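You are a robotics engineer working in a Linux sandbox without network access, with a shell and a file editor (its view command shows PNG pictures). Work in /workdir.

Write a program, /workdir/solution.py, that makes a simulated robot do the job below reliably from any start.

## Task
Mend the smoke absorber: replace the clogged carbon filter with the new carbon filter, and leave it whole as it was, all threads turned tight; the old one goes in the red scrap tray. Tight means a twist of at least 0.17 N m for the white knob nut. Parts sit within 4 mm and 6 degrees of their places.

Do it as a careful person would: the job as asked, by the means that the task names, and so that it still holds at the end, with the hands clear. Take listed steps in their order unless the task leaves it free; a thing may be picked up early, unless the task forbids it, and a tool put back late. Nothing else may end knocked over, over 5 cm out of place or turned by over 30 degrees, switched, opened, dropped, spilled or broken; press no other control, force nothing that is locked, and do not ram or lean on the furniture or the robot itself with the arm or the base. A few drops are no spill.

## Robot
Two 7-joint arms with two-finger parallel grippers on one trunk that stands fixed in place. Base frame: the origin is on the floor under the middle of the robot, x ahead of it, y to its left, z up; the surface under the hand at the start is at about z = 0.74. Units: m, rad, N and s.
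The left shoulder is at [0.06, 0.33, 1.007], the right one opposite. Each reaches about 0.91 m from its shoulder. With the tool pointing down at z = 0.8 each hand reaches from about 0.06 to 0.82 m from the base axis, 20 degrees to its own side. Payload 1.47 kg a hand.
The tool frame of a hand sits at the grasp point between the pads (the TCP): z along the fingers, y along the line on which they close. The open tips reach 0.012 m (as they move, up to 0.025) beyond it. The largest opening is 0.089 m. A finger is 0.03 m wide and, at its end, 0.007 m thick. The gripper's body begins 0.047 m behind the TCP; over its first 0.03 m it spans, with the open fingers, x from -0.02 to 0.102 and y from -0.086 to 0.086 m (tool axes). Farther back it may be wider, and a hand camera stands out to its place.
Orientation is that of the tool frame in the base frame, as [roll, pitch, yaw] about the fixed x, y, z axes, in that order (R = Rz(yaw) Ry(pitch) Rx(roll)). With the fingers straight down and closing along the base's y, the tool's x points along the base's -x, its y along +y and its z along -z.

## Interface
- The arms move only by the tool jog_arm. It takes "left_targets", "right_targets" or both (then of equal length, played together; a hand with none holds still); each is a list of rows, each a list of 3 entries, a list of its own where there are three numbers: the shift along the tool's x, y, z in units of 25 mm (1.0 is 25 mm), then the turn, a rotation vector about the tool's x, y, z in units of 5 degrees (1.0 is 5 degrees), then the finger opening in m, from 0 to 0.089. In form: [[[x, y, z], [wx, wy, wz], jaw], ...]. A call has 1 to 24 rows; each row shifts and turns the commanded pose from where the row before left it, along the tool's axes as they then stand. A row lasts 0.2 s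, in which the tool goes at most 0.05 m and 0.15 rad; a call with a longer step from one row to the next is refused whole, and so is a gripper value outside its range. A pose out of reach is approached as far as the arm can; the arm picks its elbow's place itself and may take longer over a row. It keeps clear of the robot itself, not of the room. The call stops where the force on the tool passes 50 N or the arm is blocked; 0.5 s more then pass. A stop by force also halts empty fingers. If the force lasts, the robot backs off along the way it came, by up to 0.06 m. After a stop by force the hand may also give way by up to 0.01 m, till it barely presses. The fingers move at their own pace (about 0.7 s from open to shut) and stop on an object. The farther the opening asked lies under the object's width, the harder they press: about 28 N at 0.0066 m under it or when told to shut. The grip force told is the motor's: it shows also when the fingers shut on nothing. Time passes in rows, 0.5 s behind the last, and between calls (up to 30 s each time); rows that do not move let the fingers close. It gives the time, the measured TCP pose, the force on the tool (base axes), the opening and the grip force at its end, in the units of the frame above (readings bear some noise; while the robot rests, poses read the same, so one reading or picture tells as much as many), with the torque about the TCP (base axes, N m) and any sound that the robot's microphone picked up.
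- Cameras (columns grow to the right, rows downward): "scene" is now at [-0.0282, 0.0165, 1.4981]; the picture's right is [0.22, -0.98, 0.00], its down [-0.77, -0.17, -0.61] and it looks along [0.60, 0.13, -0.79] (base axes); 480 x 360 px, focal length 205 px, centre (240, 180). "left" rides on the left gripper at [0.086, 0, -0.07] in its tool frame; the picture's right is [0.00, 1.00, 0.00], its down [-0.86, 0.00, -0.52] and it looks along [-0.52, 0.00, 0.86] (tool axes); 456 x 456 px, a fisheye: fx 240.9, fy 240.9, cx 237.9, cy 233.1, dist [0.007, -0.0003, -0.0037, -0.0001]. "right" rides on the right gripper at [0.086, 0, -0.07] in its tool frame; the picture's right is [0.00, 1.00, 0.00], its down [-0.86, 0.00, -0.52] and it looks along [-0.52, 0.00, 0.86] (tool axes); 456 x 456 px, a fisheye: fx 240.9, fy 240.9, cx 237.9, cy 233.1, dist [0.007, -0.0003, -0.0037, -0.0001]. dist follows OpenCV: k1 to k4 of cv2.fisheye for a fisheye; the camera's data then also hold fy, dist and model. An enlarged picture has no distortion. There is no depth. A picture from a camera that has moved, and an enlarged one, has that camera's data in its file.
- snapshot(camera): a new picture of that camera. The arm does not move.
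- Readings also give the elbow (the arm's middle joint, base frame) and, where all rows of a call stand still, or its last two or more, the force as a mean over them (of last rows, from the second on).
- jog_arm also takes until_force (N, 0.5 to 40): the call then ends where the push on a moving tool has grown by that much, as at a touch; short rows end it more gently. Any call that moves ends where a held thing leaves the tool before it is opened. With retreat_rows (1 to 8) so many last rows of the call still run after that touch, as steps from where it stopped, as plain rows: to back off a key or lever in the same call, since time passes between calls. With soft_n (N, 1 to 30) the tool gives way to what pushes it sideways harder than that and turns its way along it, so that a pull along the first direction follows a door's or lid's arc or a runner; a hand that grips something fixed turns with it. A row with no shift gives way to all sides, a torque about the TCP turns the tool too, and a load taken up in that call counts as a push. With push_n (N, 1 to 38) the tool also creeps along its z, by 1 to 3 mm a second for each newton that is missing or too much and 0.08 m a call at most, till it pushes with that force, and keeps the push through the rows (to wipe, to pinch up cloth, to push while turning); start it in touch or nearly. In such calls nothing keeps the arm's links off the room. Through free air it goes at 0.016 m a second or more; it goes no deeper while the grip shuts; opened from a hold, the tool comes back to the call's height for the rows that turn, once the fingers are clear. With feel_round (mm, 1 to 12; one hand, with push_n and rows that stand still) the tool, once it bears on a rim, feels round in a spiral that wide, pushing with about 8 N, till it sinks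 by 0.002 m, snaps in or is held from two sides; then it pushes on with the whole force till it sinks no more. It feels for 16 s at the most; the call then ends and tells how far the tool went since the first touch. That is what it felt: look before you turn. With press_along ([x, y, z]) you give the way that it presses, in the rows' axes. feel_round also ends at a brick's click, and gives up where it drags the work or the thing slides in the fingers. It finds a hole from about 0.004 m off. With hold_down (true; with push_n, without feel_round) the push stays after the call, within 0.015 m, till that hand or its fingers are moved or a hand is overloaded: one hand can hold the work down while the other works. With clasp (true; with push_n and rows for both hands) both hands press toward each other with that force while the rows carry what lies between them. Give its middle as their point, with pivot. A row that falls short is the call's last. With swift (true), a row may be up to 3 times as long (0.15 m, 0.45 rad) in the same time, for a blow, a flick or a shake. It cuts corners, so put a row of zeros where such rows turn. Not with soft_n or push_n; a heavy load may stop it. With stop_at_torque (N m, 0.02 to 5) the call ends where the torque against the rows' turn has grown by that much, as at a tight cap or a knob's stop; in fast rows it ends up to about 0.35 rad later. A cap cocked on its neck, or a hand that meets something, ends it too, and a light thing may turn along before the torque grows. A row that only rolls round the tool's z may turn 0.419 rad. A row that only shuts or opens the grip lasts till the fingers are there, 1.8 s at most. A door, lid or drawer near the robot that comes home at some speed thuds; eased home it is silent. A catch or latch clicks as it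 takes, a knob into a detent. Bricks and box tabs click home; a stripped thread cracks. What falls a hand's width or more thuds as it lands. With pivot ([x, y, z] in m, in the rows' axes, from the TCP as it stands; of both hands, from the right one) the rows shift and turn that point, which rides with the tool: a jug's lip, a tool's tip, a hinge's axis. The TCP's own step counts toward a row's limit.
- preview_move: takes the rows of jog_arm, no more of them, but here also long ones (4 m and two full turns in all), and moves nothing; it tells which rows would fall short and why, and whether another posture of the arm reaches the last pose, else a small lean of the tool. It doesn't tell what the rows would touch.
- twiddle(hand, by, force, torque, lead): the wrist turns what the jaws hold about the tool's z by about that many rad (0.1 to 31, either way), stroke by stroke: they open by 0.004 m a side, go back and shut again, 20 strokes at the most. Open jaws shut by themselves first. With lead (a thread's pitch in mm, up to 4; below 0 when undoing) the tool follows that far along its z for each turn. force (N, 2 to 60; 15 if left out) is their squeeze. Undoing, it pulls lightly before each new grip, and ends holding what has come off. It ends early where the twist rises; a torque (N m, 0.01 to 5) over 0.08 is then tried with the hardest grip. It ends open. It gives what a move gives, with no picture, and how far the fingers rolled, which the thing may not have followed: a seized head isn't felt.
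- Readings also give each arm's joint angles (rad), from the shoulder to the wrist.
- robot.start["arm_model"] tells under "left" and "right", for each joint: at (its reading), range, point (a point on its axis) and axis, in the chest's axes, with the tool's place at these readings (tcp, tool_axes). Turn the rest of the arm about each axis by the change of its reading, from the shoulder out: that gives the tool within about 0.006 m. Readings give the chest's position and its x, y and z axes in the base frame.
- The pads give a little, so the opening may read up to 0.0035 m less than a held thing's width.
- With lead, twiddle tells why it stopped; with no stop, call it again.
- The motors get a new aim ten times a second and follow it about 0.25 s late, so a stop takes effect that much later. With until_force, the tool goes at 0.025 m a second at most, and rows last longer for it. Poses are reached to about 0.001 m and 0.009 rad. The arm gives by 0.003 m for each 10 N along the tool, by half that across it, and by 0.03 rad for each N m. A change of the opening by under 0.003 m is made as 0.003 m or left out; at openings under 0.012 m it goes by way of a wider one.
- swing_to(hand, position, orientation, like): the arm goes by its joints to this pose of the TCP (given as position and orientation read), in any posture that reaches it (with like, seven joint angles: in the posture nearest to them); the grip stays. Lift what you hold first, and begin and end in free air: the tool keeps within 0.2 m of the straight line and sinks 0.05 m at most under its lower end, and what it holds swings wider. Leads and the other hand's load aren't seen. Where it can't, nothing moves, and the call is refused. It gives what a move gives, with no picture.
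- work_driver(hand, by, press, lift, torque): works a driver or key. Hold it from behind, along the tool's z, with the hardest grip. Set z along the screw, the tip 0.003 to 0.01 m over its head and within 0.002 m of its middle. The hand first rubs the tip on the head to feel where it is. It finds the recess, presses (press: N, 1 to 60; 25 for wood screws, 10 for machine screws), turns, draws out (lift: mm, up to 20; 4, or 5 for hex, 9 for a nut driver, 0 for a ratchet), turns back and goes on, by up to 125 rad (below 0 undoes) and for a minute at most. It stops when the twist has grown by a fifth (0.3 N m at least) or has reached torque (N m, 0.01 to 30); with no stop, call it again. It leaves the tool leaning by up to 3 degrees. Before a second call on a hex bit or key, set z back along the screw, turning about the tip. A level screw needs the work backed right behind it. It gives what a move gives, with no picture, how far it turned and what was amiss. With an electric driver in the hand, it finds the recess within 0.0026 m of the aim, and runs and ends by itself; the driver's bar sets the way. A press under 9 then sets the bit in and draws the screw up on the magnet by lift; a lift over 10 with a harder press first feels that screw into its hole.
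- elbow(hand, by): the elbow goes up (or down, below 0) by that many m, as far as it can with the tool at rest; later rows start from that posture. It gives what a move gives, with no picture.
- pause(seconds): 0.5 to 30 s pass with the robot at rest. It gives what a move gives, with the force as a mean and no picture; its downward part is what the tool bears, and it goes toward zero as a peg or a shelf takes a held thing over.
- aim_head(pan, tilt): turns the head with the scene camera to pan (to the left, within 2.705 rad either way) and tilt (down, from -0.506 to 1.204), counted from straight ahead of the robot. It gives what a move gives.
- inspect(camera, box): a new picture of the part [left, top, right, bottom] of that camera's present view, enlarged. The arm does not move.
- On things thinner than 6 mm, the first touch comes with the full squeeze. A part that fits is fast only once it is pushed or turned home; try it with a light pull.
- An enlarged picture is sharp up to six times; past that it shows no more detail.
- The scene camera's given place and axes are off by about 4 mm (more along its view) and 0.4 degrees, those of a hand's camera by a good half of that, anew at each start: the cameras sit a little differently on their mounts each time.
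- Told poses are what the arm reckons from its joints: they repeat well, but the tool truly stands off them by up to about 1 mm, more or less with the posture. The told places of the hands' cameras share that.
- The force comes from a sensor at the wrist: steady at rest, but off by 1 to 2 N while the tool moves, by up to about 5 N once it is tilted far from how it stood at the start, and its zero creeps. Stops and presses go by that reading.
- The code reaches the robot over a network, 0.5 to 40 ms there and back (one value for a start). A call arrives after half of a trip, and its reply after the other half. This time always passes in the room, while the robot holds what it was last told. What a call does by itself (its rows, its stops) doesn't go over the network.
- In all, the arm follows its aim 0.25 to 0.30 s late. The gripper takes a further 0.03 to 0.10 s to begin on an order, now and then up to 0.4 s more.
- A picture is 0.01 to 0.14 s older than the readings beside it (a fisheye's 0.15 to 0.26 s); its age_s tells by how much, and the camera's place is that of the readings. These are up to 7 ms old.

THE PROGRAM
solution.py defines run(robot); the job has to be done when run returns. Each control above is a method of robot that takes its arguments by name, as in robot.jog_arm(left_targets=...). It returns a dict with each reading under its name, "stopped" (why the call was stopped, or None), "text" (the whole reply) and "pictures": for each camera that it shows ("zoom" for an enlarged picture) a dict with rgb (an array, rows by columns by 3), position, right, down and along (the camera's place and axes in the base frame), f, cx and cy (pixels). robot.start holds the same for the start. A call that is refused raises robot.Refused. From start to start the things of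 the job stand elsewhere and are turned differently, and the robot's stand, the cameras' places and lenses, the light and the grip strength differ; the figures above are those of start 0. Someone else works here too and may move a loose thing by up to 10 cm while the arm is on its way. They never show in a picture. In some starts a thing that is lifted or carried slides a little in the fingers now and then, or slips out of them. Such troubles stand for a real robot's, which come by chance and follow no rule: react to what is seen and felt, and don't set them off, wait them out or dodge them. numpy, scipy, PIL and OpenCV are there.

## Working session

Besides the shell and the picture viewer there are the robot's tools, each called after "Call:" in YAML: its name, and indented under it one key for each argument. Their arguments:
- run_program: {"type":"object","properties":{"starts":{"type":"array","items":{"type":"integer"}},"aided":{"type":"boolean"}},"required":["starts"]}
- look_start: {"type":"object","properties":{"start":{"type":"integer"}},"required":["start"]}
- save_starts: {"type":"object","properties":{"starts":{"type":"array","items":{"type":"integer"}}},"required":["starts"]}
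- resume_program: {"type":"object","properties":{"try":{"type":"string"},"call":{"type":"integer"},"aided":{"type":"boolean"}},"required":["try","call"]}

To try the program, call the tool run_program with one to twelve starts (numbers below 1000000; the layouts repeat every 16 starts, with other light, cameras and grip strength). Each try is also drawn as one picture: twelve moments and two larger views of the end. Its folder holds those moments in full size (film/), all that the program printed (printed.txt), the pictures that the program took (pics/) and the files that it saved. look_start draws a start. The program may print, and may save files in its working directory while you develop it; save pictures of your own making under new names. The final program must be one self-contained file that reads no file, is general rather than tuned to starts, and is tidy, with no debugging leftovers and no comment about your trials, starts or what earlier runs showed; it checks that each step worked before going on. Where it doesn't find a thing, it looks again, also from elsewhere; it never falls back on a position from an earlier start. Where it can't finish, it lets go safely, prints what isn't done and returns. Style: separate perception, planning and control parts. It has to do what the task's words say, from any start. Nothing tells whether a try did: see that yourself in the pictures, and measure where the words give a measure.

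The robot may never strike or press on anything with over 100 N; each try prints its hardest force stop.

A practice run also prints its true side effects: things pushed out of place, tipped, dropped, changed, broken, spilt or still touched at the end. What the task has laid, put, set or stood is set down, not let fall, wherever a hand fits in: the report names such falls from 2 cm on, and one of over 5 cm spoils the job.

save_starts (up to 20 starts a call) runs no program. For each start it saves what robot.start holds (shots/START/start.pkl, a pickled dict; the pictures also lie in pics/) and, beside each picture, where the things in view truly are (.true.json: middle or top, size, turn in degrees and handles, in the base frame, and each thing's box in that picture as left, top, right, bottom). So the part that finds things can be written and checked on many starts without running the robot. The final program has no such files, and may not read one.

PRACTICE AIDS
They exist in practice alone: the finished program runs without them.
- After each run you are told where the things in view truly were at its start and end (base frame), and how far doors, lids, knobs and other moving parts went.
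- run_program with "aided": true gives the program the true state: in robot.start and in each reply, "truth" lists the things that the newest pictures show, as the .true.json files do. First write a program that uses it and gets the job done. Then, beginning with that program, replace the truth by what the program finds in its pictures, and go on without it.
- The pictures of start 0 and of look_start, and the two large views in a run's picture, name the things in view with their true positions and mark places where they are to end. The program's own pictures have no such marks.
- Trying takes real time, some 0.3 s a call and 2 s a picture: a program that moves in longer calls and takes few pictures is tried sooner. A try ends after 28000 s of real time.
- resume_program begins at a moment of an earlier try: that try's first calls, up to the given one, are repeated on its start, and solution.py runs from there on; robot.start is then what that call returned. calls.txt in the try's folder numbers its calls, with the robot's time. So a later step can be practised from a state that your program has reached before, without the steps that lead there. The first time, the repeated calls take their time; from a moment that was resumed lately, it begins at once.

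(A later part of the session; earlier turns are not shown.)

View /workdir/v.png

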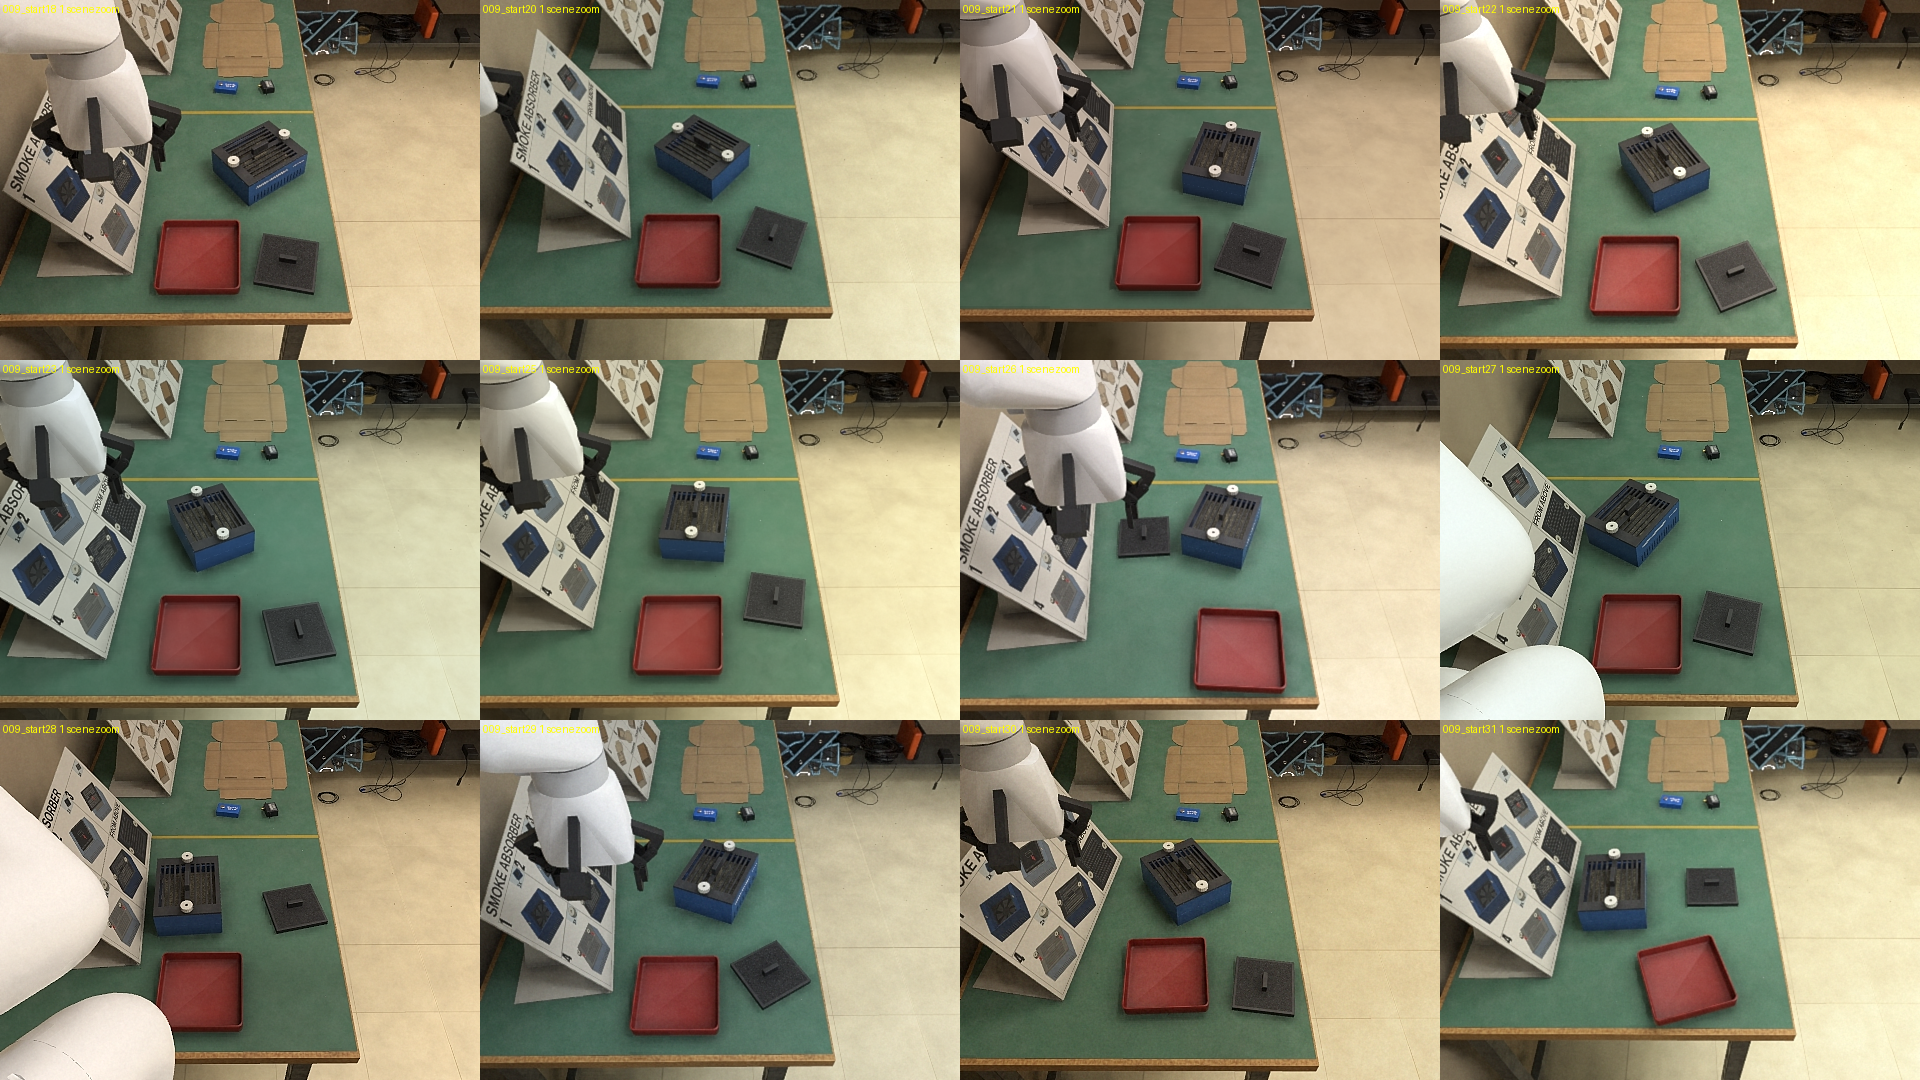

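```bash
cd /workdir; for s in 18 26 27 28 29 22; do echo == $s; head -8 runs/009_start$s/log.txt | grep -v wall | head -4| cut -c1-420; done; grep -h -o "fell short.*\|short.*" runs/009*/log.txt | cut -c1-200 | sort | uniq -c | sort -rn | head
```

```text
== 18
[move [0.3743 0.1142 1.1   ]] t=0.8 p=[0.3745, 0.1145, 1.0999] o=[3.142, 0.0, 3.141] F=[-0.1, 0.3, -0.2] T=[-0.03, -0.01, 0.0] gap=0.0888 gf=0.1 q7=-2.496  []
[move [0.33 0.38 1.16]] t=1.8 p=[0.3682, 0.1578, 1.1107] o=[3.141, -0.003, -3.004] F=[-0.2, 0.3, 0.0] T=[-0.04, -0.03, -0.01] gap=0.0888 gf=0.1 q7=-2.426 stopped in row 3 (left hand): the arm was blocked (forearm on something outside); the comm ['the left forearm leant on something, up to 21 N', 'stops so far: 1']
[elbow{'hand': 'left', 'by': 0.2} real 0.8] t=2.7 p=[0.3684, 0.1579, 1.1107] o=[3.141, -0.003, -3.004] F=[0.0, 0.2, -0.4] T=[-0.03, 0.0, -0.01] gap=0.0888 gf=0.0 q7=-2.426  ['left hand out of reach, approached as far as the arm can: row 1', 'the left forearm leant on something, up to 7 N', 'stops so far: 1']
elbow [0.013, 0.384, 1.2958] [0.731, -0.415, -0.171, 2.028, -0.066, 1.527, -2.426]
== 26
[move [0.3767 0.107  1.1   ]] t=0.8 p=[0.3766, 0.107, 1.1003] o=[3.141, 0.0, 3.141] F=[0.0, -0.2, -0.1] T=[0.04, 0.01, 0.01] gap=0.0888 gf=0.1 q7=-2.461  []
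[move [0.33 0.38 1.16]] t=1.8 p=[0.3711, 0.1416, 1.1083] o=[3.14, 0.002, -3.04] F=[-0.1, -0.1, 0.0] T=[0.02, -0.01, 0.0] gap=0.0888 gf=0.0 q7=-2.402 stopped in row 3 (left hand): the arm was blocked (forearm on something outside); the comm ['the left forearm leant on something, up to 22 N', 'stops so far: 1']
[elbow{'hand': 'left', 'by': 0.2} real 0.7] t=2.6 p=[0.3711, 0.1418, 1.1085] o=[3.138, 0.002, -3.04] F=[0.0, 0.1, -0.3] T=[-0.01, 0.0, 0.0] gap=0.0888 gf=0.0 q7=-2.402  ['left hand out of reach, approached as far as the arm can: row 1', 'the left forearm leant on something, up to 10 N', 'stops so far: 1']
elbow [0.0271, 0.3871, 1.2969] [0.855, -0.391, -0.241, 2.009, -0.094, 1.515, -2.402]
== 27
[move [0.4418 0.3002 1.1   ]] t=1.2 p=[0.4413, 0.3006, 1.0997] o=[3.141, 0.002, -3.141] F=[-0.1, 0.2, -0.3] T=[-0.02, -0.02, 0.0] gap=0.0889 gf=0.1 q7=2.873  []
[move [0.33 0.38 1.16]] t=3.1 p=[0.3308, 0.3794, 1.1602] o=[3.141, 0.004, -2.342] F=[-0.2, 0.1, 0.0] T=[-0.01, -0.03, 0.0] gap=0.0889 gf=0.1 q7=3.028  []
[elbow{'hand': 'left', 'by': 0.2} real 0.6] t=4.0 p=[0.331, 0.3799, 1.1602] o=[3.14, 0.0, -2.343] F=[0.0, 0.2, -0.1] T=[-0.02, 0.0, 0.0] gap=0.0889 gf=0.2 q7=3.054  ['left hand out of reach, approached as far as the arm can: row 1']
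elbow [0.0689, 0.1179, 1.216] [-1.473, -0.934, 0.595, 1.981, 0.506, 1.955, 3.054]
== 28
[move [0.489  0.3529 1.1   ]] t=1.0 p=[0.4886, 0.3527, 1.0999] o=[3.14, 0.0, 3.14] F=[0.1, -0.1, -0.5] T=[0.02, 0.01, 0.0] gap=0.0888 gf=0.1 q7=2.318  []
[move [0.33 0.38 1.16]] t=3.1 p=[0.3297, 0.3797, 1.1604] o=[-3.138, 0.002, -2.337] F=[0.3, -0.1, -0.3] T=[0.02, 0.04, 0.0] gap=0.0888 gf=0.0 q7=2.724  []
[elbow{'hand': 'left', 'by': 0.2} real 1.0] t=4.3 p=[0.33, 0.3807, 1.1605] o=[-3.138, 0.0, -2.339] F=[0.3, 0.0, -0.2] T=[0.01, 0.06, 0.01] gap=0.0888 gf=0.1 q7=3.023  ['left hand out of reach, approached as far as the arm can: row 1']
elbow [0.078, 0.1141, 1.211] [1.621, 0.958, -2.545, 1.977, 0.529, 1.976, 3.023]
== 29
[move [0.33 0.38 1.16]] t=1.8 p=[0.3656, 0.1524, 1.1102] o=[3.142, 0.0, -3.07] F=[0.3, 0.3, -0.2] T=[-0.02, 0.03, 0.01] gap=0.0889 gf=0.1 q7=-2.508 stopped in row 3 (left hand): the arm was blocked (forearm on something outside); the comm ['the left forearm leant on something, up to 39 N', 'stops so far: 1']
[elbow{'hand': 'left', 'by': 0.2} real 0.7] t=2.6 p=[0.3655, 0.1522, 1.1102] o=[3.142, 0.0, -3.07] F=[0.1, 0.0, 0.0] T=[0.01, 0.02, 0.0] gap=0.0889 gf=0.0 q7=-2.508  ['left hand out of reach, approached as far as the arm can: row 1', 'stops so far: 1']
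elbow [0.0071, 0.3749, 1.296] [0.639, -0.412, -0.086, 2.03, -0.035, 1.522, -2.508]
[move [ 0.435  -0.1582  1.1   ]] t=3.8 p=[0.4345, -0.1579, 1.1003] o=[3.142, 0.002, -3.142] F=[0.6, 0.3, 0.1] T=[-0.04, 0.09, 0.0] gap=0.0889 gf=0.0 q7=-2.475  ['stops so far: 1']
== 22
[move [0.4349 0.2255 1.1   ]] t=1.2 p=[0.4344, 0.2259, 1.0996] o=[3.141, 0.0, 3.142] F=[0.4, -0.2, -0.2] T=[0.02, 0.05, 0.0] gap=0.0887 gf=0.0 q7=-2.793  []
[move [0.33 0.38 1.16]] t=2.2 p=[0.4164, 0.2533, 1.1111] o=[-3.14, 0.0, -2.995] F=[0.2, -0.4, -0.1] T=[0.07, 0.04, -0.01] gap=0.0887 gf=0.0 q7=-2.683 stopped in row 3 (left hand): the arm was blocked; the commanded pose is now the measured  ['the left forearm leant on something, up to 13 N', 'stops so far: 1']
[elbow{'hand': 'left', 'by': 0.2} real 0.8] t=3.1 p=[0.4166, 0.2537, 1.1116] o=[-3.14, 0.0, -2.995] F=[0.6, -0.6, -0.1] T=[0.1, 0.09, 0.0] gap=0.0887 gf=0.1 q7=-2.684  ['left hand out of reach, approached as far as the arm can: row 1', 'the left forearm leant on something, up to 5 N', 'stops so far: 1']
elbow [0.0129, 0.3762, 1.2968] [0.557, -0.389, -0.271, 1.993, -0.099, 1.524, -2.684]
      2 short by 0.025 m and 0.0 rad)"]
      1 short by 0.037 m and 0.017 rad)"]
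      1 short by 0.035 m and 0.017 rad)"]
```

```bash
cd /workdir; ls; ls runs; cat xlib.py; ls runs/009_start18 runs/009_start18/film; cat runs/009_start18/calls.txt | head -30
```

```text
m_left.png
m_right.png
m_scene.png
mont.py
pics
reach.py
rect.py
runs
shots
showshots.py
solution.py
start0
summ.py
v.png
v2.png
xlib.py
002_start8
003_start12
004_start12
005_start12
006_start12
007_start16
007_start17
007_start19
007_start24
008_start16
009_start18
009_start20
009_start21
009_start22
009_start23
009_start25
009_start26
009_start27
009_start28
009_start29
009_start30
009_start31
import numpy as np, time
from scipy.spatial.transform import Rotation as Rot
np.set_printoptions(precision=4,suppress=True,linewidth=160)
_f=open('log.txt','a')
def log(*a):
    _f.write(' '.join(map(str,a))+'\n'); _f.flush()
def Rdown(yaw):
    return Rot.from_euler('z',yaw).as_matrix()@np.diag([-1.,1,-1])
class X:
    def __init__(s,robot):
        s.robot=robot; s.watch=('nut','smoke'); s.r=robot.start; s.jaw={h:(0.089 if s.r[h+'_gripper_force']<3 else 0.0) for h in('left','right')}
    def pose(s,h):
        return np.array(s.r[h+'_position']), Rot.from_euler('xyz',s.r[h+'_orientation']).as_matrix()
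    def show(s,h,tag=''):
        r=s.r
        extra=[l for l in r['text'].split('\n') if not l.startswith(('left_','right_','chest','head','time_s','stopped in','left joints allow','right joints allow'))]
        log(f"[{tag}] t={r['time_s']} p={r[h+'_position']} o={r[h+'_orientation']} F={r[h+'_force']} T={r[h+'_ft_torque']} gap={r[h+'_finger_gap']} gf={r[h+'_gripper_force']} q7={r[h+'_joint angles'][6]} {(r['stopped'] or '')[:90]}",extra)
    def rows(s,h,p,R,jaw,step=0.04):
        p0,R0=s.pose(h)
        if R is None:R=R0
        rv=Rot.from_matrix(R0.T@R).as_rotvec()
        n=int(max(np.linalg.norm(p-p0)/step,np.linalg.norm(rv)/0.13))+1
        rows=[];Rc=R0
        for i in range(n):
            rows.append([list(Rc.T@(p-p0)/n/0.025),list(np.degrees(rv/n)/5),jaw])
            Rc=Rc@Rot.from_rotvec(rv/n).as_matrix()
        return rows
    def move(s,h,p,R=None,jaw=None,step=0.04,tag='',**k):
        if jaw is not None: s.jaw[h]=jaw
        rows=s.rows(h,np.array(p,float),R,s.jaw[h],step)
        for i in range(0,len(rows),24):
            s.r=s.robot.jog_arm(**{h+'_targets':rows[i:i+24]},**k)
        s.show(h,'move '+tag+str(np.array(p)))
    def by(s,h,d,**k):
        s.move(h,s.pose(h)[0]+d,**k)
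    def grip(s,h,jaw,n=1,**k):
        s.jaw[h]=jaw
        s.r=s.robot.jog_arm(**{h+'_targets':[[[0,0,0],[0,0,0],jaw]]*n},**k)
        s.show(h,f'grip {jaw}')
    def call(s,name,h,**k):
        t=time.time()
        s.r=getattr(s.robot,name)(**k)
        s.show(h,name+str(k)+f' real {time.time()-t:.1f}')
    def truth(s,r=None):
        r=r or s.r
        for t in r.get('truth',[]):
            if any(w in t['name'] for w in('absorber','filter','nut','tray')): log('    T',t['name'],t.get('centre',t.get('top')),t['yaw'],t.get('tilt'),t.get('foot_top_z'))
    def zoom(s,h,box):
        z=s.robot.inspect(camera=h,box=box); return z
    def roll(s,h,ang,jaw,dz=0.0,pre=None,tag='',**k):
        n=int(abs(ang)/0.41)+1
        rows=[[[0,0,0],[0,0,0],jaw]] if abs(jaw-s.jaw[h])>1e-4 else []
        s.jaw[h]=jaw
        rows+=[[[0,0,-dz/n/0.025],[0,0,np.degrees(ang/n)/5],jaw]]*n
        t=time.time()
        s.r=s.robot.jog_arm(**{h+'_targets':rows},**k)
        s.show(h,f'roll {ang:.2f} real {time.time()-t:.1f}')
    def q7(s,h): return s.r[h+'_joint angles'][6]
    def nuts(s):
        log('    N',[(t['name'][-8:],t['centre'],t['yaw'],t['tilt']) for t in s.r.get('truth',[]) if any(w in t['name'] for w in s.watch)])
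import pickle
SHOTS=[]
def project(cam,P):
    d=np.asarray(P)-cam['position']; x=d@cam['right']; y=d@cam['down']; z=d@cam['along']
    if cam.get('model')=='fisheye':
        r=np.hypot(x,y)+1e-12; t=np.arctan2(r,z); k=cam['dist']
        td=t*(1+k[0]*t**2+k[1]*t**4+k[2]*t**6+k[3]*t**8)
        return np.stack([cam['cx']+cam['f']*td*x/r,cam['cy']+cam['fy']*td*y/r],-1)
    return np.stack([cam['cx']+cam['f']*x/z,cam['cy']+cam['f']*y/z],-1)
def shot(x,tag,cam,box=None):
    if cam!='scene': x.grip(cam,x.jaw[cam])
    z=x.robot.snapshot(camera=cam) if box is None else x.robot.inspect(camera=cam,box=[int(b) for b in box])
    pic=list(z['pictures'].values())[0]
    SHOTS.append(dict(tag=tag,camera=cam,pic=pic,truth=z.get('truth'),r={k:v for k,v in x.r.items() if k not in('pictures','truth','text')}))
    pickle.dump(SHOTS,open('shots.pkl','wb'))
    return pic,{t['name']:t for t in z.get('truth',[])}
def turn_to(x,h,p,yaw,**k):
    # yaw path inside the wrist's range
    p0,R0=x.pose(h); y0=np.arctan2(-R0[1,0],-R0[0,0])
    s=1 if h=='left' else -1
    d=(yaw-y0+np.pi)%(2*np.pi)-np.pi
    q=x.q7(h)+s*d
    az=lambda v:np.arctan2(v[1]-0.33*s,v[0]-0.06)
    q-=s*(az(p)-az(p0))
    if q<-3.14: d+=s*2*np.pi
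    if q>3.14: d-=s*2*np.pi
    if abs(d)>3.0:
        x.move(h,(p0+p)/2,Rdown(y0+d/2),**k)
    x.move(h,p,Rdown(yaw),**k)
FISH=dict(f=240.9,cx=237.9,cy=233.1,k=[0.007,-0.0003,-0.0037,-0.0001])
def window(x,h,pts):
    """box whose enlarged picture holds the points"""
    c0=x.robot.start['pictures'].get(h) if x.robot.start.get('pictures') else None
    f,cx,cy=(c0['f'],c0['cx'],c0['cy']) if c0 else (FISH['f'],FISH['cx'],FISH['cy'])
    p,R=x.pose(h); c=p+R@[0.086,0,-0.07]
    A=R@np.array([[0,1,0],[-0.857,0,-0.515],[-0.515,0,0.857]]).T
    d=(np.array(pts)-c)@A; t=d[:,:2]/d[:,2:]
    lo,hi=t.min(0),t.max(0)
    cs=np.array([[lo[0],lo[1]],[hi[0],lo[1]],[hi[0],hi[1]],[lo[0],hi[1]]]); r=np.linalg.norm(cs,axis=1,keepdims=True)
    uv=np.array([cx,cy])+f*np.arctan(r)*cs/r
    return np.clip([max(uv[0,0],uv[3,0]),max(uv[0,1],uv[1,1]),min(uv[1,0],uv[2,0]),min(uv[2,1],uv[3,1])],0,455)
def look(x,h,tag,c,rad):
    return shot(x,tag,h,window(x,h,[np.array(c)+[rad*np.cos(a),rad*np.sin(a),0] for a in np.arange(8)*np.pi/4]))
def unscrew(x,h,n):
    s=1 if h=='left' else -1
    x.move(h,[n[0],n[1],0.87],jaw=0.036)
    x.roll(h,(x.q7(h)+2.75) if s>0 else (2.75-x.q7(h)),0.036)
    R=x.pose(h)[1]; yaw=np.arctan2(-R[1,0],-R[0,0])
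    x.move(h,[n[0],n[1],0.8415],Rdown(yaw))
    for i in range(12):
        x.move(h,[n[0],n[1],0.8415+min(i*0.00087,0.006)],Rdown(yaw))
        x.grip(h,0.0 if i==0 else 0.02)
        x.roll(h,-5.5,x.jaw[h],dz=0.00087)
        if i>=6:
            z=x.pose(h)[0][2]
            x.by(h,[0,0,0.0025])
            if x.pose(h)[0][2]-z>0.0012 and x.r[h+'_force'][2]>-2: break
        x.roll(h,5.5,0.034)
    x.grip(h,0.0)
    x.by(h,[0,0,0.025]); x.nuts()
runs/009_start18:
calls.txt
film
film.png
log.txt
pics
printed.txt
shots.pkl
solution.py

runs/009_start18/film:
00_0s.png
01_5s.png
02_9s.png
03_9s.png
04_18s.png
05_23s.png
06_30s.png
07_37s.png
08_44s.png
09_44s.png
10_49s.png
11_49s.png
1 0.8 s jog_arm
2 1.8 s jog_arm
3 2.7 s elbow
4 3.5 s jog_arm
5 5.4 s jog_arm
6 6.8 s elbow
7 7.9 s aim_head
8 9.0 s pause
9 9.0 s snapshot
10 9.0 s inspect
11 11.2 s jog_arm
12 13.2 s jog_arm
13 13.9 s jog_arm
14 14.0 s inspect
15 17.9 s jog_arm
16 18.7 s jog_arm
17 18.7 s inspect
18 22.7 s jog_arm
19 23.5 s jog_arm
20 23.5 s inspect
21 26.3 s jog_arm
22 30.3 s jog_arm
23 35.0 s jog_arm
24 37.2 s jog_arm
25 38.9 s jog_arm
26 39.7 s jog_arm
27 39.7 s inspect
28 43.7 s jog_arm
29 44.5 s jog_arm
30 44.5 s inspect
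```

```bash
cd /workdir; cat solution.py | tail -n +150; for s in 18 20 21 22 23 25 26 27 28 29 30 31; do echo == $s; grep -i -n "leant\|blocked\|stopped" runs/009_start$s/printed.txt runs/009_start$s/log.txt 2>/dev/null | cut -c1-300 | head -3; done
```

```text
    log('wall',time.time(),time.time()-t0)
== 18
runs/009_start18/log.txt:3:[move [0.33 0.38 1.16]] t=1.8 p=[0.3682, 0.1578, 1.1107] o=[3.141, -0.003, -3.004] F=[-0.2, 0.3, 0.0] T=[-0.04, -0.03, -0.01] gap=0.0888 gf=0.1 q7=-2.426 stopped in row 3 (left hand): the arm was blocked (forearm on something outside); the comm ['the left forearm leant on 
runs/009_start18/log.txt:4:[elbow{'hand': 'left', 'by': 0.2} real 0.8] t=2.7 p=[0.3684, 0.1579, 1.1107] o=[3.141, -0.003, -3.004] F=[0.0, 0.2, -0.4] T=[-0.03, 0.0, -0.01] gap=0.0888 gf=0.0 q7=-2.426  ['left hand out of reach, approached as far as the arm can: row 1', 'the left forearm leant on somet
runs/009_start18/log.txt:6:[move [ 0.4048 -0.2239  1.1   ]] t=3.5 p=[0.4041, -0.2232, 1.1003] o=[3.14, 0.001, -3.14] F=[-0.1, -0.1, -0.1] T=[0.01, -0.01, 0.0] gap=0.0888 gf=0.0 q7=-2.435  ['the left forearm leant on something, up to 5 N', 'stops so far: 1']
== 20
runs/009_start20/log.txt:3:[move [0.33 0.38 1.16]] t=2.4 p=[0.3627, 0.311, 1.1358] o=[-3.14, 0.003, -2.653] F=[0.1, -0.2, 0.3] T=[0.02, 0.02, 0.01] gap=0.0888 gf=0.2 q7=-2.485 stopped in row 6 (left hand): the arm was blocked; the commanded pose is now the measured  ['the left forearm leant on somet
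runs/009_start20/log.txt:4:[elbow{'hand': 'left', 'by': 0.2} real 0.8] t=3.3 p=[0.3626, 0.311, 1.1356] o=[-3.142, 0.003, -2.653] F=[-0.2, -0.1, 0.3] T=[0.02, -0.02, 0.01] gap=0.0888 gf=0.1 q7=-2.485  ['left hand out of reach, approached as far as the arm can: row 1', 'the left forearm leant on somet
runs/009_start20/log.txt:6:[move [ 0.4303 -0.1716  1.1   ]] t=4.5 p=[0.4291, -0.1707, 1.1003] o=[-3.142, -0.003, -3.136] F=[0.2, 0.5, -0.5] T=[-0.08, 0.04, 0.0] gap=0.0888 gf=0.1 q7=-2.468  ['the left forearm leant on something, up to 10 N', 'stops so far: 1']
== 21
runs/009_start21/log.txt:3:[move [0.33 0.38 1.16]] t=3.2 p=[0.4055, 0.2234, 1.1142] o=[3.142, 0.002, -2.946] F=[-0.1, 0.4, -0.2] T=[-0.05, -0.02, 0.0] gap=0.0887 gf=0.0 q7=-2.587 stopped in row 4 (left hand): the arm was blocked; the commanded pose is now the measured  ['the left forearm leant on so
== 22
runs/009_start22/log.txt:3:[move [0.33 0.38 1.16]] t=2.2 p=[0.4164, 0.2533, 1.1111] o=[-3.14, 0.0, -2.995] F=[0.2, -0.4, -0.1] T=[0.07, 0.04, -0.01] gap=0.0887 gf=0.0 q7=-2.683 stopped in row 3 (left hand): the arm was blocked; the commanded pose is now the measured  ['the left forearm leant on some
runs/009_start22/log.txt:4:[elbow{'hand': 'left', 'by': 0.2} real 0.8] t=3.1 p=[0.4166, 0.2537, 1.1116] o=[-3.14, 0.0, -2.995] F=[0.6, -0.6, -0.1] T=[0.1, 0.09, 0.0] gap=0.0887 gf=0.1 q7=-2.684  ['left hand out of reach, approached as far as the arm can: row 1', 'the left forearm leant on something,
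runs/009_start22/log.txt:6:[move [ 0.4305 -0.1698  1.1   ]] t=4.0 p=[0.43, -0.1693, 1.1002] o=[-3.142, 0.0, 3.141] F=[-0.3, 0.1, 0.2] T=[0.0, -0.05, -0.01] gap=0.0887 gf=0.1 q7=-2.464  ['the left forearm leant on something, up to 7 N', 'stops so far: 1']
== 23
runs/009_start23/log.txt:3:[move [0.33 0.38 1.16]] t=2.0 p=[0.4096, 0.2191, 1.11] o=[-3.136, -0.002, -3.014] F=[-0.2, 0.3, -0.5] T=[-0.03, -0.02, 0.01] gap=0.0888 gf=0.0 q7=-2.613 stopped in row 3 (left hand): the arm was blocked (forearm on something outside); the comm ['the left forearm leant on s
runs/009_start23/log.txt:4:[elbow{'hand': 'left', 'by': 0.2} real 0.8] t=2.9 p=[0.4094, 0.2187, 1.1104] o=[-3.134, 0.0, -3.014] F=[-0.1, 0.1, -0.3] T=[-0.01, -0.03, 0.01] gap=0.0888 gf=0.0 q7=-2.613  ['left hand out of reach, approached as far as the arm can: row 1', 'the left forearm leant on somet
runs/009_start23/log.txt:6:[move [ 0.3591 -0.157   1.1   ]] t=3.6 p=[0.3589, -0.1565, 1.1002] o=[-3.141, 0.002, -3.142] F=[-0.1, -0.4, -0.3] T=[0.06, -0.02, 0.01] gap=0.0888 gf=0.1 q7=-2.4  ['the left forearm leant on something, up to 5 N', 'stops so far: 1']
== 25
runs/009_start25/log.txt:3:[move [0.33 0.38 1.16]] t=2.8 p=[0.4056, 0.2232, 1.1146] o=[3.142, 0.002, -2.934] F=[0.3, 0.1, 0.0] T=[-0.03, 0.05, 0.01] gap=0.0889 gf=0.1 q7=-2.573 stopped in row 4 (left hand): the arm was blocked (forearm on something outside); the comm ['the left forearm leant on some
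runs/009_start25/log.txt:18:[move [0.3899 0.2398 1.0901]] t=27.3 p=[0.4393, 0.1217, 1.0571] o=[3.14, 0.0, 1.291] F=[0.3, 0.1, 0.2] T=[-0.02, 0.05, 0.01] gap=0.0889 gf=0.1 q7=2.025 stopped in row 5 (left hand): the arm was blocked (forearm on something outside); the comm ['the left forearm leant on s
runs/009_start25/log.txt:19:[move [0.33 0.38 1.13]] t=28.2 p=[0.4378, 0.1221, 1.0577] o=[3.138, -0.011, 1.314] F=[0.1, 0.1, 0.1] T=[-0.02, 0.01, 0.0] gap=0.0889 gf=0.2 q7=2.054 stopped in row 2 (left hand): the arm was blocked (forearm on something outside); the comm ['the left forearm leant on some
== 26
runs/009_start26/log.txt:3:[move [0.33 0.38 1.16]] t=1.8 p=[0.3711, 0.1416, 1.1083] o=[3.14, 0.002, -3.04] F=[-0.1, -0.1, 0.0] T=[0.02, -0.01, 0.0] gap=0.0888 gf=0.0 q7=-2.402 stopped in row 3 (left hand): the arm was blocked (forearm on something outside); the comm ['the left forearm leant on somet
runs/009_start26/log.txt:4:[elbow{'hand': 'left', 'by': 0.2} real 0.7] t=2.6 p=[0.3711, 0.1418, 1.1085] o=[3.138, 0.002, -3.04] F=[0.0, 0.1, -0.3] T=[-0.01, 0.0, 0.0] gap=0.0888 gf=0.0 q7=-2.402  ['left hand out of reach, approached as far as the arm can: row 1', 'the left forearm leant on something
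runs/009_start26/log.txt:6:[move [ 0.4126 -0.2103  1.1   ]] t=3.6 p=[0.4122, -0.2095, 1.1002] o=[3.14, 0.002, -3.141] F=[-0.1, -0.1, 0.1] T=[0.02, -0.02, 0.0] gap=0.0888 gf=0.1 q7=-2.436  ['the left forearm leant on something, up to 9 N', 'stops so far: 1']
== 27
== 28
== 29
runs/009_start29/log.txt:2:[move [0.33 0.38 1.16]] t=1.8 p=[0.3656, 0.1524, 1.1102] o=[3.142, 0.0, -3.07] F=[0.3, 0.3, -0.2] T=[-0.02, 0.03, 0.01] gap=0.0889 gf=0.1 q7=-2.508 stopped in row 3 (left hand): the arm was blocked (forearm on something outside); the comm ['the left forearm leant on someth
runs/009_start29/log.txt:17:[move [0.3901 0.2402 1.0896]] t=29.0 p=[0.4417, 0.1178, 1.0551] o=[3.136, -0.002, 1.297] F=[0.1, 0.0, -0.1] T=[0.01, 0.03, 0.02] gap=0.0889 gf=0.1 q7=2.005 stopped in row 4 (left hand): the arm was blocked (forearm on something outside); the comm ['the left forearm leant 
runs/009_start29/log.txt:18:[move [0.33 0.38 1.13]] t=29.9 p=[0.4372, 0.1254, 1.0587] o=[3.133, -0.003, 1.38] F=[0.1, 0.0, -0.2] T=[0.01, 0.03, 0.01] gap=0.0889 gf=0.0 q7=2.098 stopped in row 3 (left hand): the arm was blocked (forearm on something outside); the comm ['the left forearm leant on some
== 30
runs/009_start30/log.txt:3:[move [0.33 0.38 1.16]] t=1.9 p=[0.4072, 0.2208, 1.1109] o=[3.14, 0.0, -2.99] F=[0.0, 0.1, 0.0] T=[-0.01, 0.0, -0.01] gap=0.0888 gf=0.0 q7=-2.59 stopped in row 3 (left hand): the arm was blocked; the commanded pose is now the measured  ['the left forearm leant on something
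runs/009_start30/log.txt:4:[elbow{'hand': 'left', 'by': 0.2} real 0.8] t=2.7 p=[0.4071, 0.221, 1.111] o=[3.14, 0.0, -2.99] F=[0.0, 0.1, 0.0] T=[-0.01, 0.0, -0.01] gap=0.0888 gf=0.0 q7=-2.59  ['left hand out of reach, approached as far as the arm can: row 1', 'the left forearm leant on something, up 
runs/009_start30/log.txt:6:[move [ 0.4359 -0.1578  1.1   ]] t=3.7 p=[0.4354, -0.1579, 1.1003] o=[-3.141, 0.002, 3.138] F=[0.2, -0.2, -0.1] T=[0.04, 0.02, 0.01] gap=0.0888 gf=0.2 q7=-2.454  ['the left forearm leant on something, up to 10 N', 'stops so far: 1']
== 31
runs/009_start31/log.txt:3:[move [0.33 0.38 1.16]] t=2.4 p=[0.3922, 0.312, 1.1227] o=[-3.141, 0.005, -2.824] F=[0.0, 0.0, -0.2] T=[0.0, 0.01, 0.01] gap=0.0887 gf=0.1 q7=-2.66 stopped in row 5 (left hand): the arm was blocked; the commanded pose is now the measured  ['the left forearm leant on someth
runs/009_start31/log.txt:4:[elbow{'hand': 'left', 'by': 0.2} real 0.7] t=3.2 p=[0.3919, 0.3121, 1.1231] o=[3.14, 0.003, -2.826] F=[0.1, 0.0, 0.1] T=[0.0, 0.02, -0.01] gap=0.0887 gf=0.1 q7=-2.662  ['left hand out of reach, approached as far as the arm can: row 1', 'the left forearm leant on something
runs/009_start31/log.txt:6:[move [ 0.4428 -0.1362  1.1   ]] t=4.2 p=[0.4426, -0.136, 1.0996] o=[3.14, 0.001, -3.141] F=[0.0, -0.2, -0.3] T=[0.03, -0.01, 0.01] gap=0.0887 gf=0.1 q7=-2.604  ['the left forearm leant on something, up to 25 N', 'stops so far: 1']
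```

```bash
cd /workdir; cat runs/009_start18/solution.py | tail -n 45; cat runs/009_start18/log.txt | cut -c1-900 | head -8; python -c "
import pickle
d=pickle.load(open('shots/2/start.pkl','rb'))
print(d.keys()); print(d['arm_model']); print(d['text'])"
```

```text
    x.move(h,[n[0],n[1],0.87],jaw=0.036)
    x.roll(h,(x.q7(h)+2.75) if s>0 else (2.75-x.q7(h)),0.036)
    R=x.pose(h)[1]; yaw=np.arctan2(-R[1,0],-R[0,0])
    x.move(h,[n[0],n[1],0.8415],Rdown(yaw))
    for i in range(12):
        x.move(h,[n[0],n[1],0.8415+min(i*0.00087,0.006)],Rdown(yaw))
        x.grip(h,0.0 if i==0 else 0.02)
        x.roll(h,-5.5,x.jaw[h],dz=0.00087)
        if i>=6:
            z=x.pose(h)[0][2]
            x.by(h,[0,0,0.0025])
            if x.pose(h)[0][2]-z>0.0012 and x.r[h+'_force'][2]>-2: break
        x.roll(h,5.5,0.034)
    x.grip(h,0.0)
    x.by(h,[0,0,0.025]); x.nuts()
def run(robot):
    x=X(robot); t0=time.time(); log('wall',t0)
    for h,s in(('left',1),('right',-1)):
        p=x.pose(h)[0]
        if p[2]<1.1: x.move(h,[p[0],p[1],1.1])
        x.move(h,[0.33,0.38*s,1.16],Rdown(0.8*s))
        x.call('elbow',h,hand=h,by=0.2)
        log('elbow',x.r[h+'_elbow'],x.r[h+'_joint angles'])
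    x.r=robot.aim_head(pan=0.0,tilt=0.87)
    x.r=robot.pause(seconds=0.5)
    pic,T=shot(x,'scene','scene')
    uv=project(pic,[[0.24,0.42,0.74],[0.24,-0.42,0.74],[1.0,0.42,1.0],[1.0,-0.42,1.0]])
    pic,T=shot(x,'scenezoom','scene',[*uv.min(0),*uv.max(0)])
    S={'left':np.array([.06,.33]),'right':np.array([.06,-.33])}
    a=np.array(T['smoke absorber']['centre'])
    h=min(S,key=lambda k:np.linalg.norm(a[:2]-S[k])); s=1 if h=='left' else -1
    d=a[:2]-S[h]; n=np.linalg.norm(d); c=S[h]+d*min(1,0.66/n); az=np.arctan2(d[1],d[0])
    x.move(h,[0.45,0.1*s,1.1])
    for w in(1.0,3.1,5.2):
        turn_to(x,h,np.array([c[0],c[1],0.94]),az+w*s)
        look(x,h,'absorber',a+[0,0,0.03],0.125)
    x.move(h,[0.45,0.1*s,1.05]); turn_to(x,h,np.array([0.33,0.38*s,1.13]),0.5*s)
    a=np.array(T['new carbon filter']['centre'])
    h=min(S,key=lambda k:np.linalg.norm(a[:2]-S[k])); s=1 if h=='left' else -1
    d=a[:2]-S[h]; az=np.arctan2(d[1],d[0])
    x.move(h,[0.45,0.1*s,1.1])
    for w in(1.0,3.1,5.2):
        turn_to(x,h,np.array([a[0],a[1],0.89]),az+w*s)
        look(x,h,'filter',a,0.11)
    log('wall',time.time(),time.time()-t0)
wall 1798148072.0480988
[move [0.3743 0.1142 1.1   ]] t=0.8 p=[0.3745, 0.1145, 1.0999] o=[3.142, 0.0, 3.141] F=[-0.1, 0.3, -0.2] T=[-0.03, -0.01, 0.0] gap=0.0888 gf=0.1 q7=-2.496  []
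[move [0.33 0.38 1.16]] t=1.8 p=[0.3682, 0.1578, 1.1107] o=[3.141, -0.003, -3.004] F=[-0.2, 0.3, 0.0] T=[-0.04, -0.03, -0.01] gap=0.0888 gf=0.1 q7=-2.426 stopped in row 3 (left hand): the arm was blocked (forearm on something outside); the comm ['the left forearm leant on something, up to 21 N', 'stops so far: 1']
[elbow{'hand': 'left', 'by': 0.2} real 0.8] t=2.7 p=[0.3684, 0.1579, 1.1107] o=[3.141, -0.003, -3.004] F=[0.0, 0.2, -0.4] T=[-0.03, 0.0, -0.01] gap=0.0888 gf=0.0 q7=-2.426  ['left hand out of reach, approached as far as the arm can: row 1', 'the left forearm leant on something, up to 7 N', 'stops so far: 1']
elbow [0.013, 0.384, 1.2958] [0.731, -0.415, -0.171, 2.028, -0.066, 1.527, -2.426]
[move [ 0.4048 -0.2239  1.1   ]] t=3.5 p=[0.4041, -0.2232, 1.1003] o=[3.14, 0.001, -3.14] F=[-0.1, -0.1, -0.1] T=[0.01, -0.01, 0.0] gap=0.0888 gf=0.0 q7=-2.435  ['the left forearm leant on something, up to 5 N', 'stops so far: 1']
[move [ 0.33 -0.38  1.16]] t=5.4 p=[0.3302, -0.3806, 1.1598] o=[-3.142, -0.002, 2.346] F=[-0.4, -0.3, 0.0] T=[0.04, -0.04, -0.01] gap=0.0888 gf=0.1 q7=-1.946  ['the left forearm leant on something, up to 9 N', 'stops so far: 1']
[elbow{'hand': 'right', 'by': 0.2} real 1.6] t=6.8 p=[0.3305, -0.3801, 1.1598] o=[-3.14, -0.002, 2.346] F=[0.0, -0.3, 0.1] T=[0.04, 0.01, 0.0] gap=0.0888 gf=0.1 q7=-2.314  ['right hand out of reach, approached as far as the arm can: row 1', 'stops so far: 1']
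dict_keys(['stopped', 'text', 'time_s', 'left_position', 'left_orientation', 'left_force', 'left_ft_torque', 'left_finger_gap', 'left_gripper_force', 'left_joint angles', 'left_elbow', 'right_position', 'right_orientation', 'right_force', 'right_ft_torque', 'right_finger_gap', 'right_gripper_force', 'right_joint angles', 'right_elbow', 'chest position', 'chest axes', 'head pan, tilt', 'pictures', 'arm_model'])
{'left': {'at': [0.66096, -0.33528, -0.2515, 2.01847, -0.08273, 1.4495, -2.70805], 'range': [[-3.05433, 3.05433], [-2.02458, 2.05949], [-3.05433, 3.05433], [-0.05236, 3.15905], [-3.05433, 3.05433], [-1.65806, 3.10669], [-3.05433, 3.05433]], 'point': [[0.06, 0.33, 0.0], [0.06, 0.33, 0.0], [-0.0161, 0.3892, 0.2767], [0.0298, 0.37, 0.2934], [0.3496, 0.2292, 0.3284], [0.3496, 0.2292, 0.3284], [0.4186, 0.1974, 0.2314]], 'axis': [[0.0, 0.0, -1.0], [0.6138, 0.7894, 0.0], [0.2597, -0.2019, -0.9443], [0.409, 0.9088, -0.0819], [-0.901, 0.4165, 0.1216], [0.4196, 0.9077, 0.0002], [0.0004, -0.0004, 1.0]], 'slides': [False, False, False, False, False, False, False], 'tcp': [0.4185, 0.1974, 0.0816], 'tool_axes': [[-1.0, -0.0006, 0.0004], [-0.0006, 1.0, 0.0004], [-0.0004, 0.0004, -1.0]]}, 'right': {'at': [1.01264, -0.45675, -0.35954, 2.07904, -0.15568, 1.49418, -2.44206], 'range': [[-3.05433, 3.05433], [-2.02458, 2.05949], [-3.05433, 3.05433], [-0.05236, 3.15905], [-3.05433, 3.05433], [-1.65806, 3.10669], [-3.05433, 3.05433]], 'point': [[0.06, -0.33, 0.0], [0.06, -0.33, 0.0], [-0.0085, -0.4396, 0.263], [0.0306, -0.412, 0.2846], [0.3042, -0.1977, 0.3349], [0.3042, -0.1977, 0.3349], [0.3624, -0.1487, 0.238]], 'axis': [[0.0, 0.0, 1.0], [-0.8482, 0.5297, 0.0], [-0.2336, -0.3741, 0.8975], [-0.6266, 0.7637, 0.1552], [0.7632, 0.6417, -0.076], [-0.6435, 0.7654, 0.0006], [0.0, 0.0007, -1.0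]], 'slides': [False, False, False, False, False, False, False], 'tcp': [0.3624, -0.1486, 0.0882], 'tool_axes': [[-1.0, 0.0005, 0.0], [0.0005, 1.0, 0.0007], [0.0, 0.0007, -1.0]]}}
time_s: 0.0
left_position: [0.4186, 0.1972, 1.0886]
left_orientation: [-3.142, 0.0, -3.141]
left_force: [0.0, 0.0, 0.0]
left_ft_torque: [0.0, 0.0, 0.0]
left_finger_gap: 0.0887
left_gripper_force: 0.1
left_joint angles: [0.661, -0.335, -0.251, 2.019, -0.082, 1.449, -2.709]
left_elbow: [0.03, 0.3701, 1.3]
right_position: [0.3623, -0.1487, 1.0951]
right_orientation: [-3.141, 0.0, -3.142]
right_force: [0.0, 0.0, 0.0]
right_ft_torque: [0.0, 0.0, 0.0]
right_finger_gap: 0.0887
right_gripper_force: 0.0
right_joint angles: [1.012, -0.457, -0.36, 2.079, -0.155, 1.494, -2.442]
right_elbow: [0.0302, -0.4118, 1.292]
chest position: [0.0, -0.0002, 1.0069]
chest axes: [[1.0, -0.0002, 0.0], [0.0002, 1.0, 0.0], [0.0, 0.0, 1.0]]
head pan, tilt: [0.087, 0.855]
```

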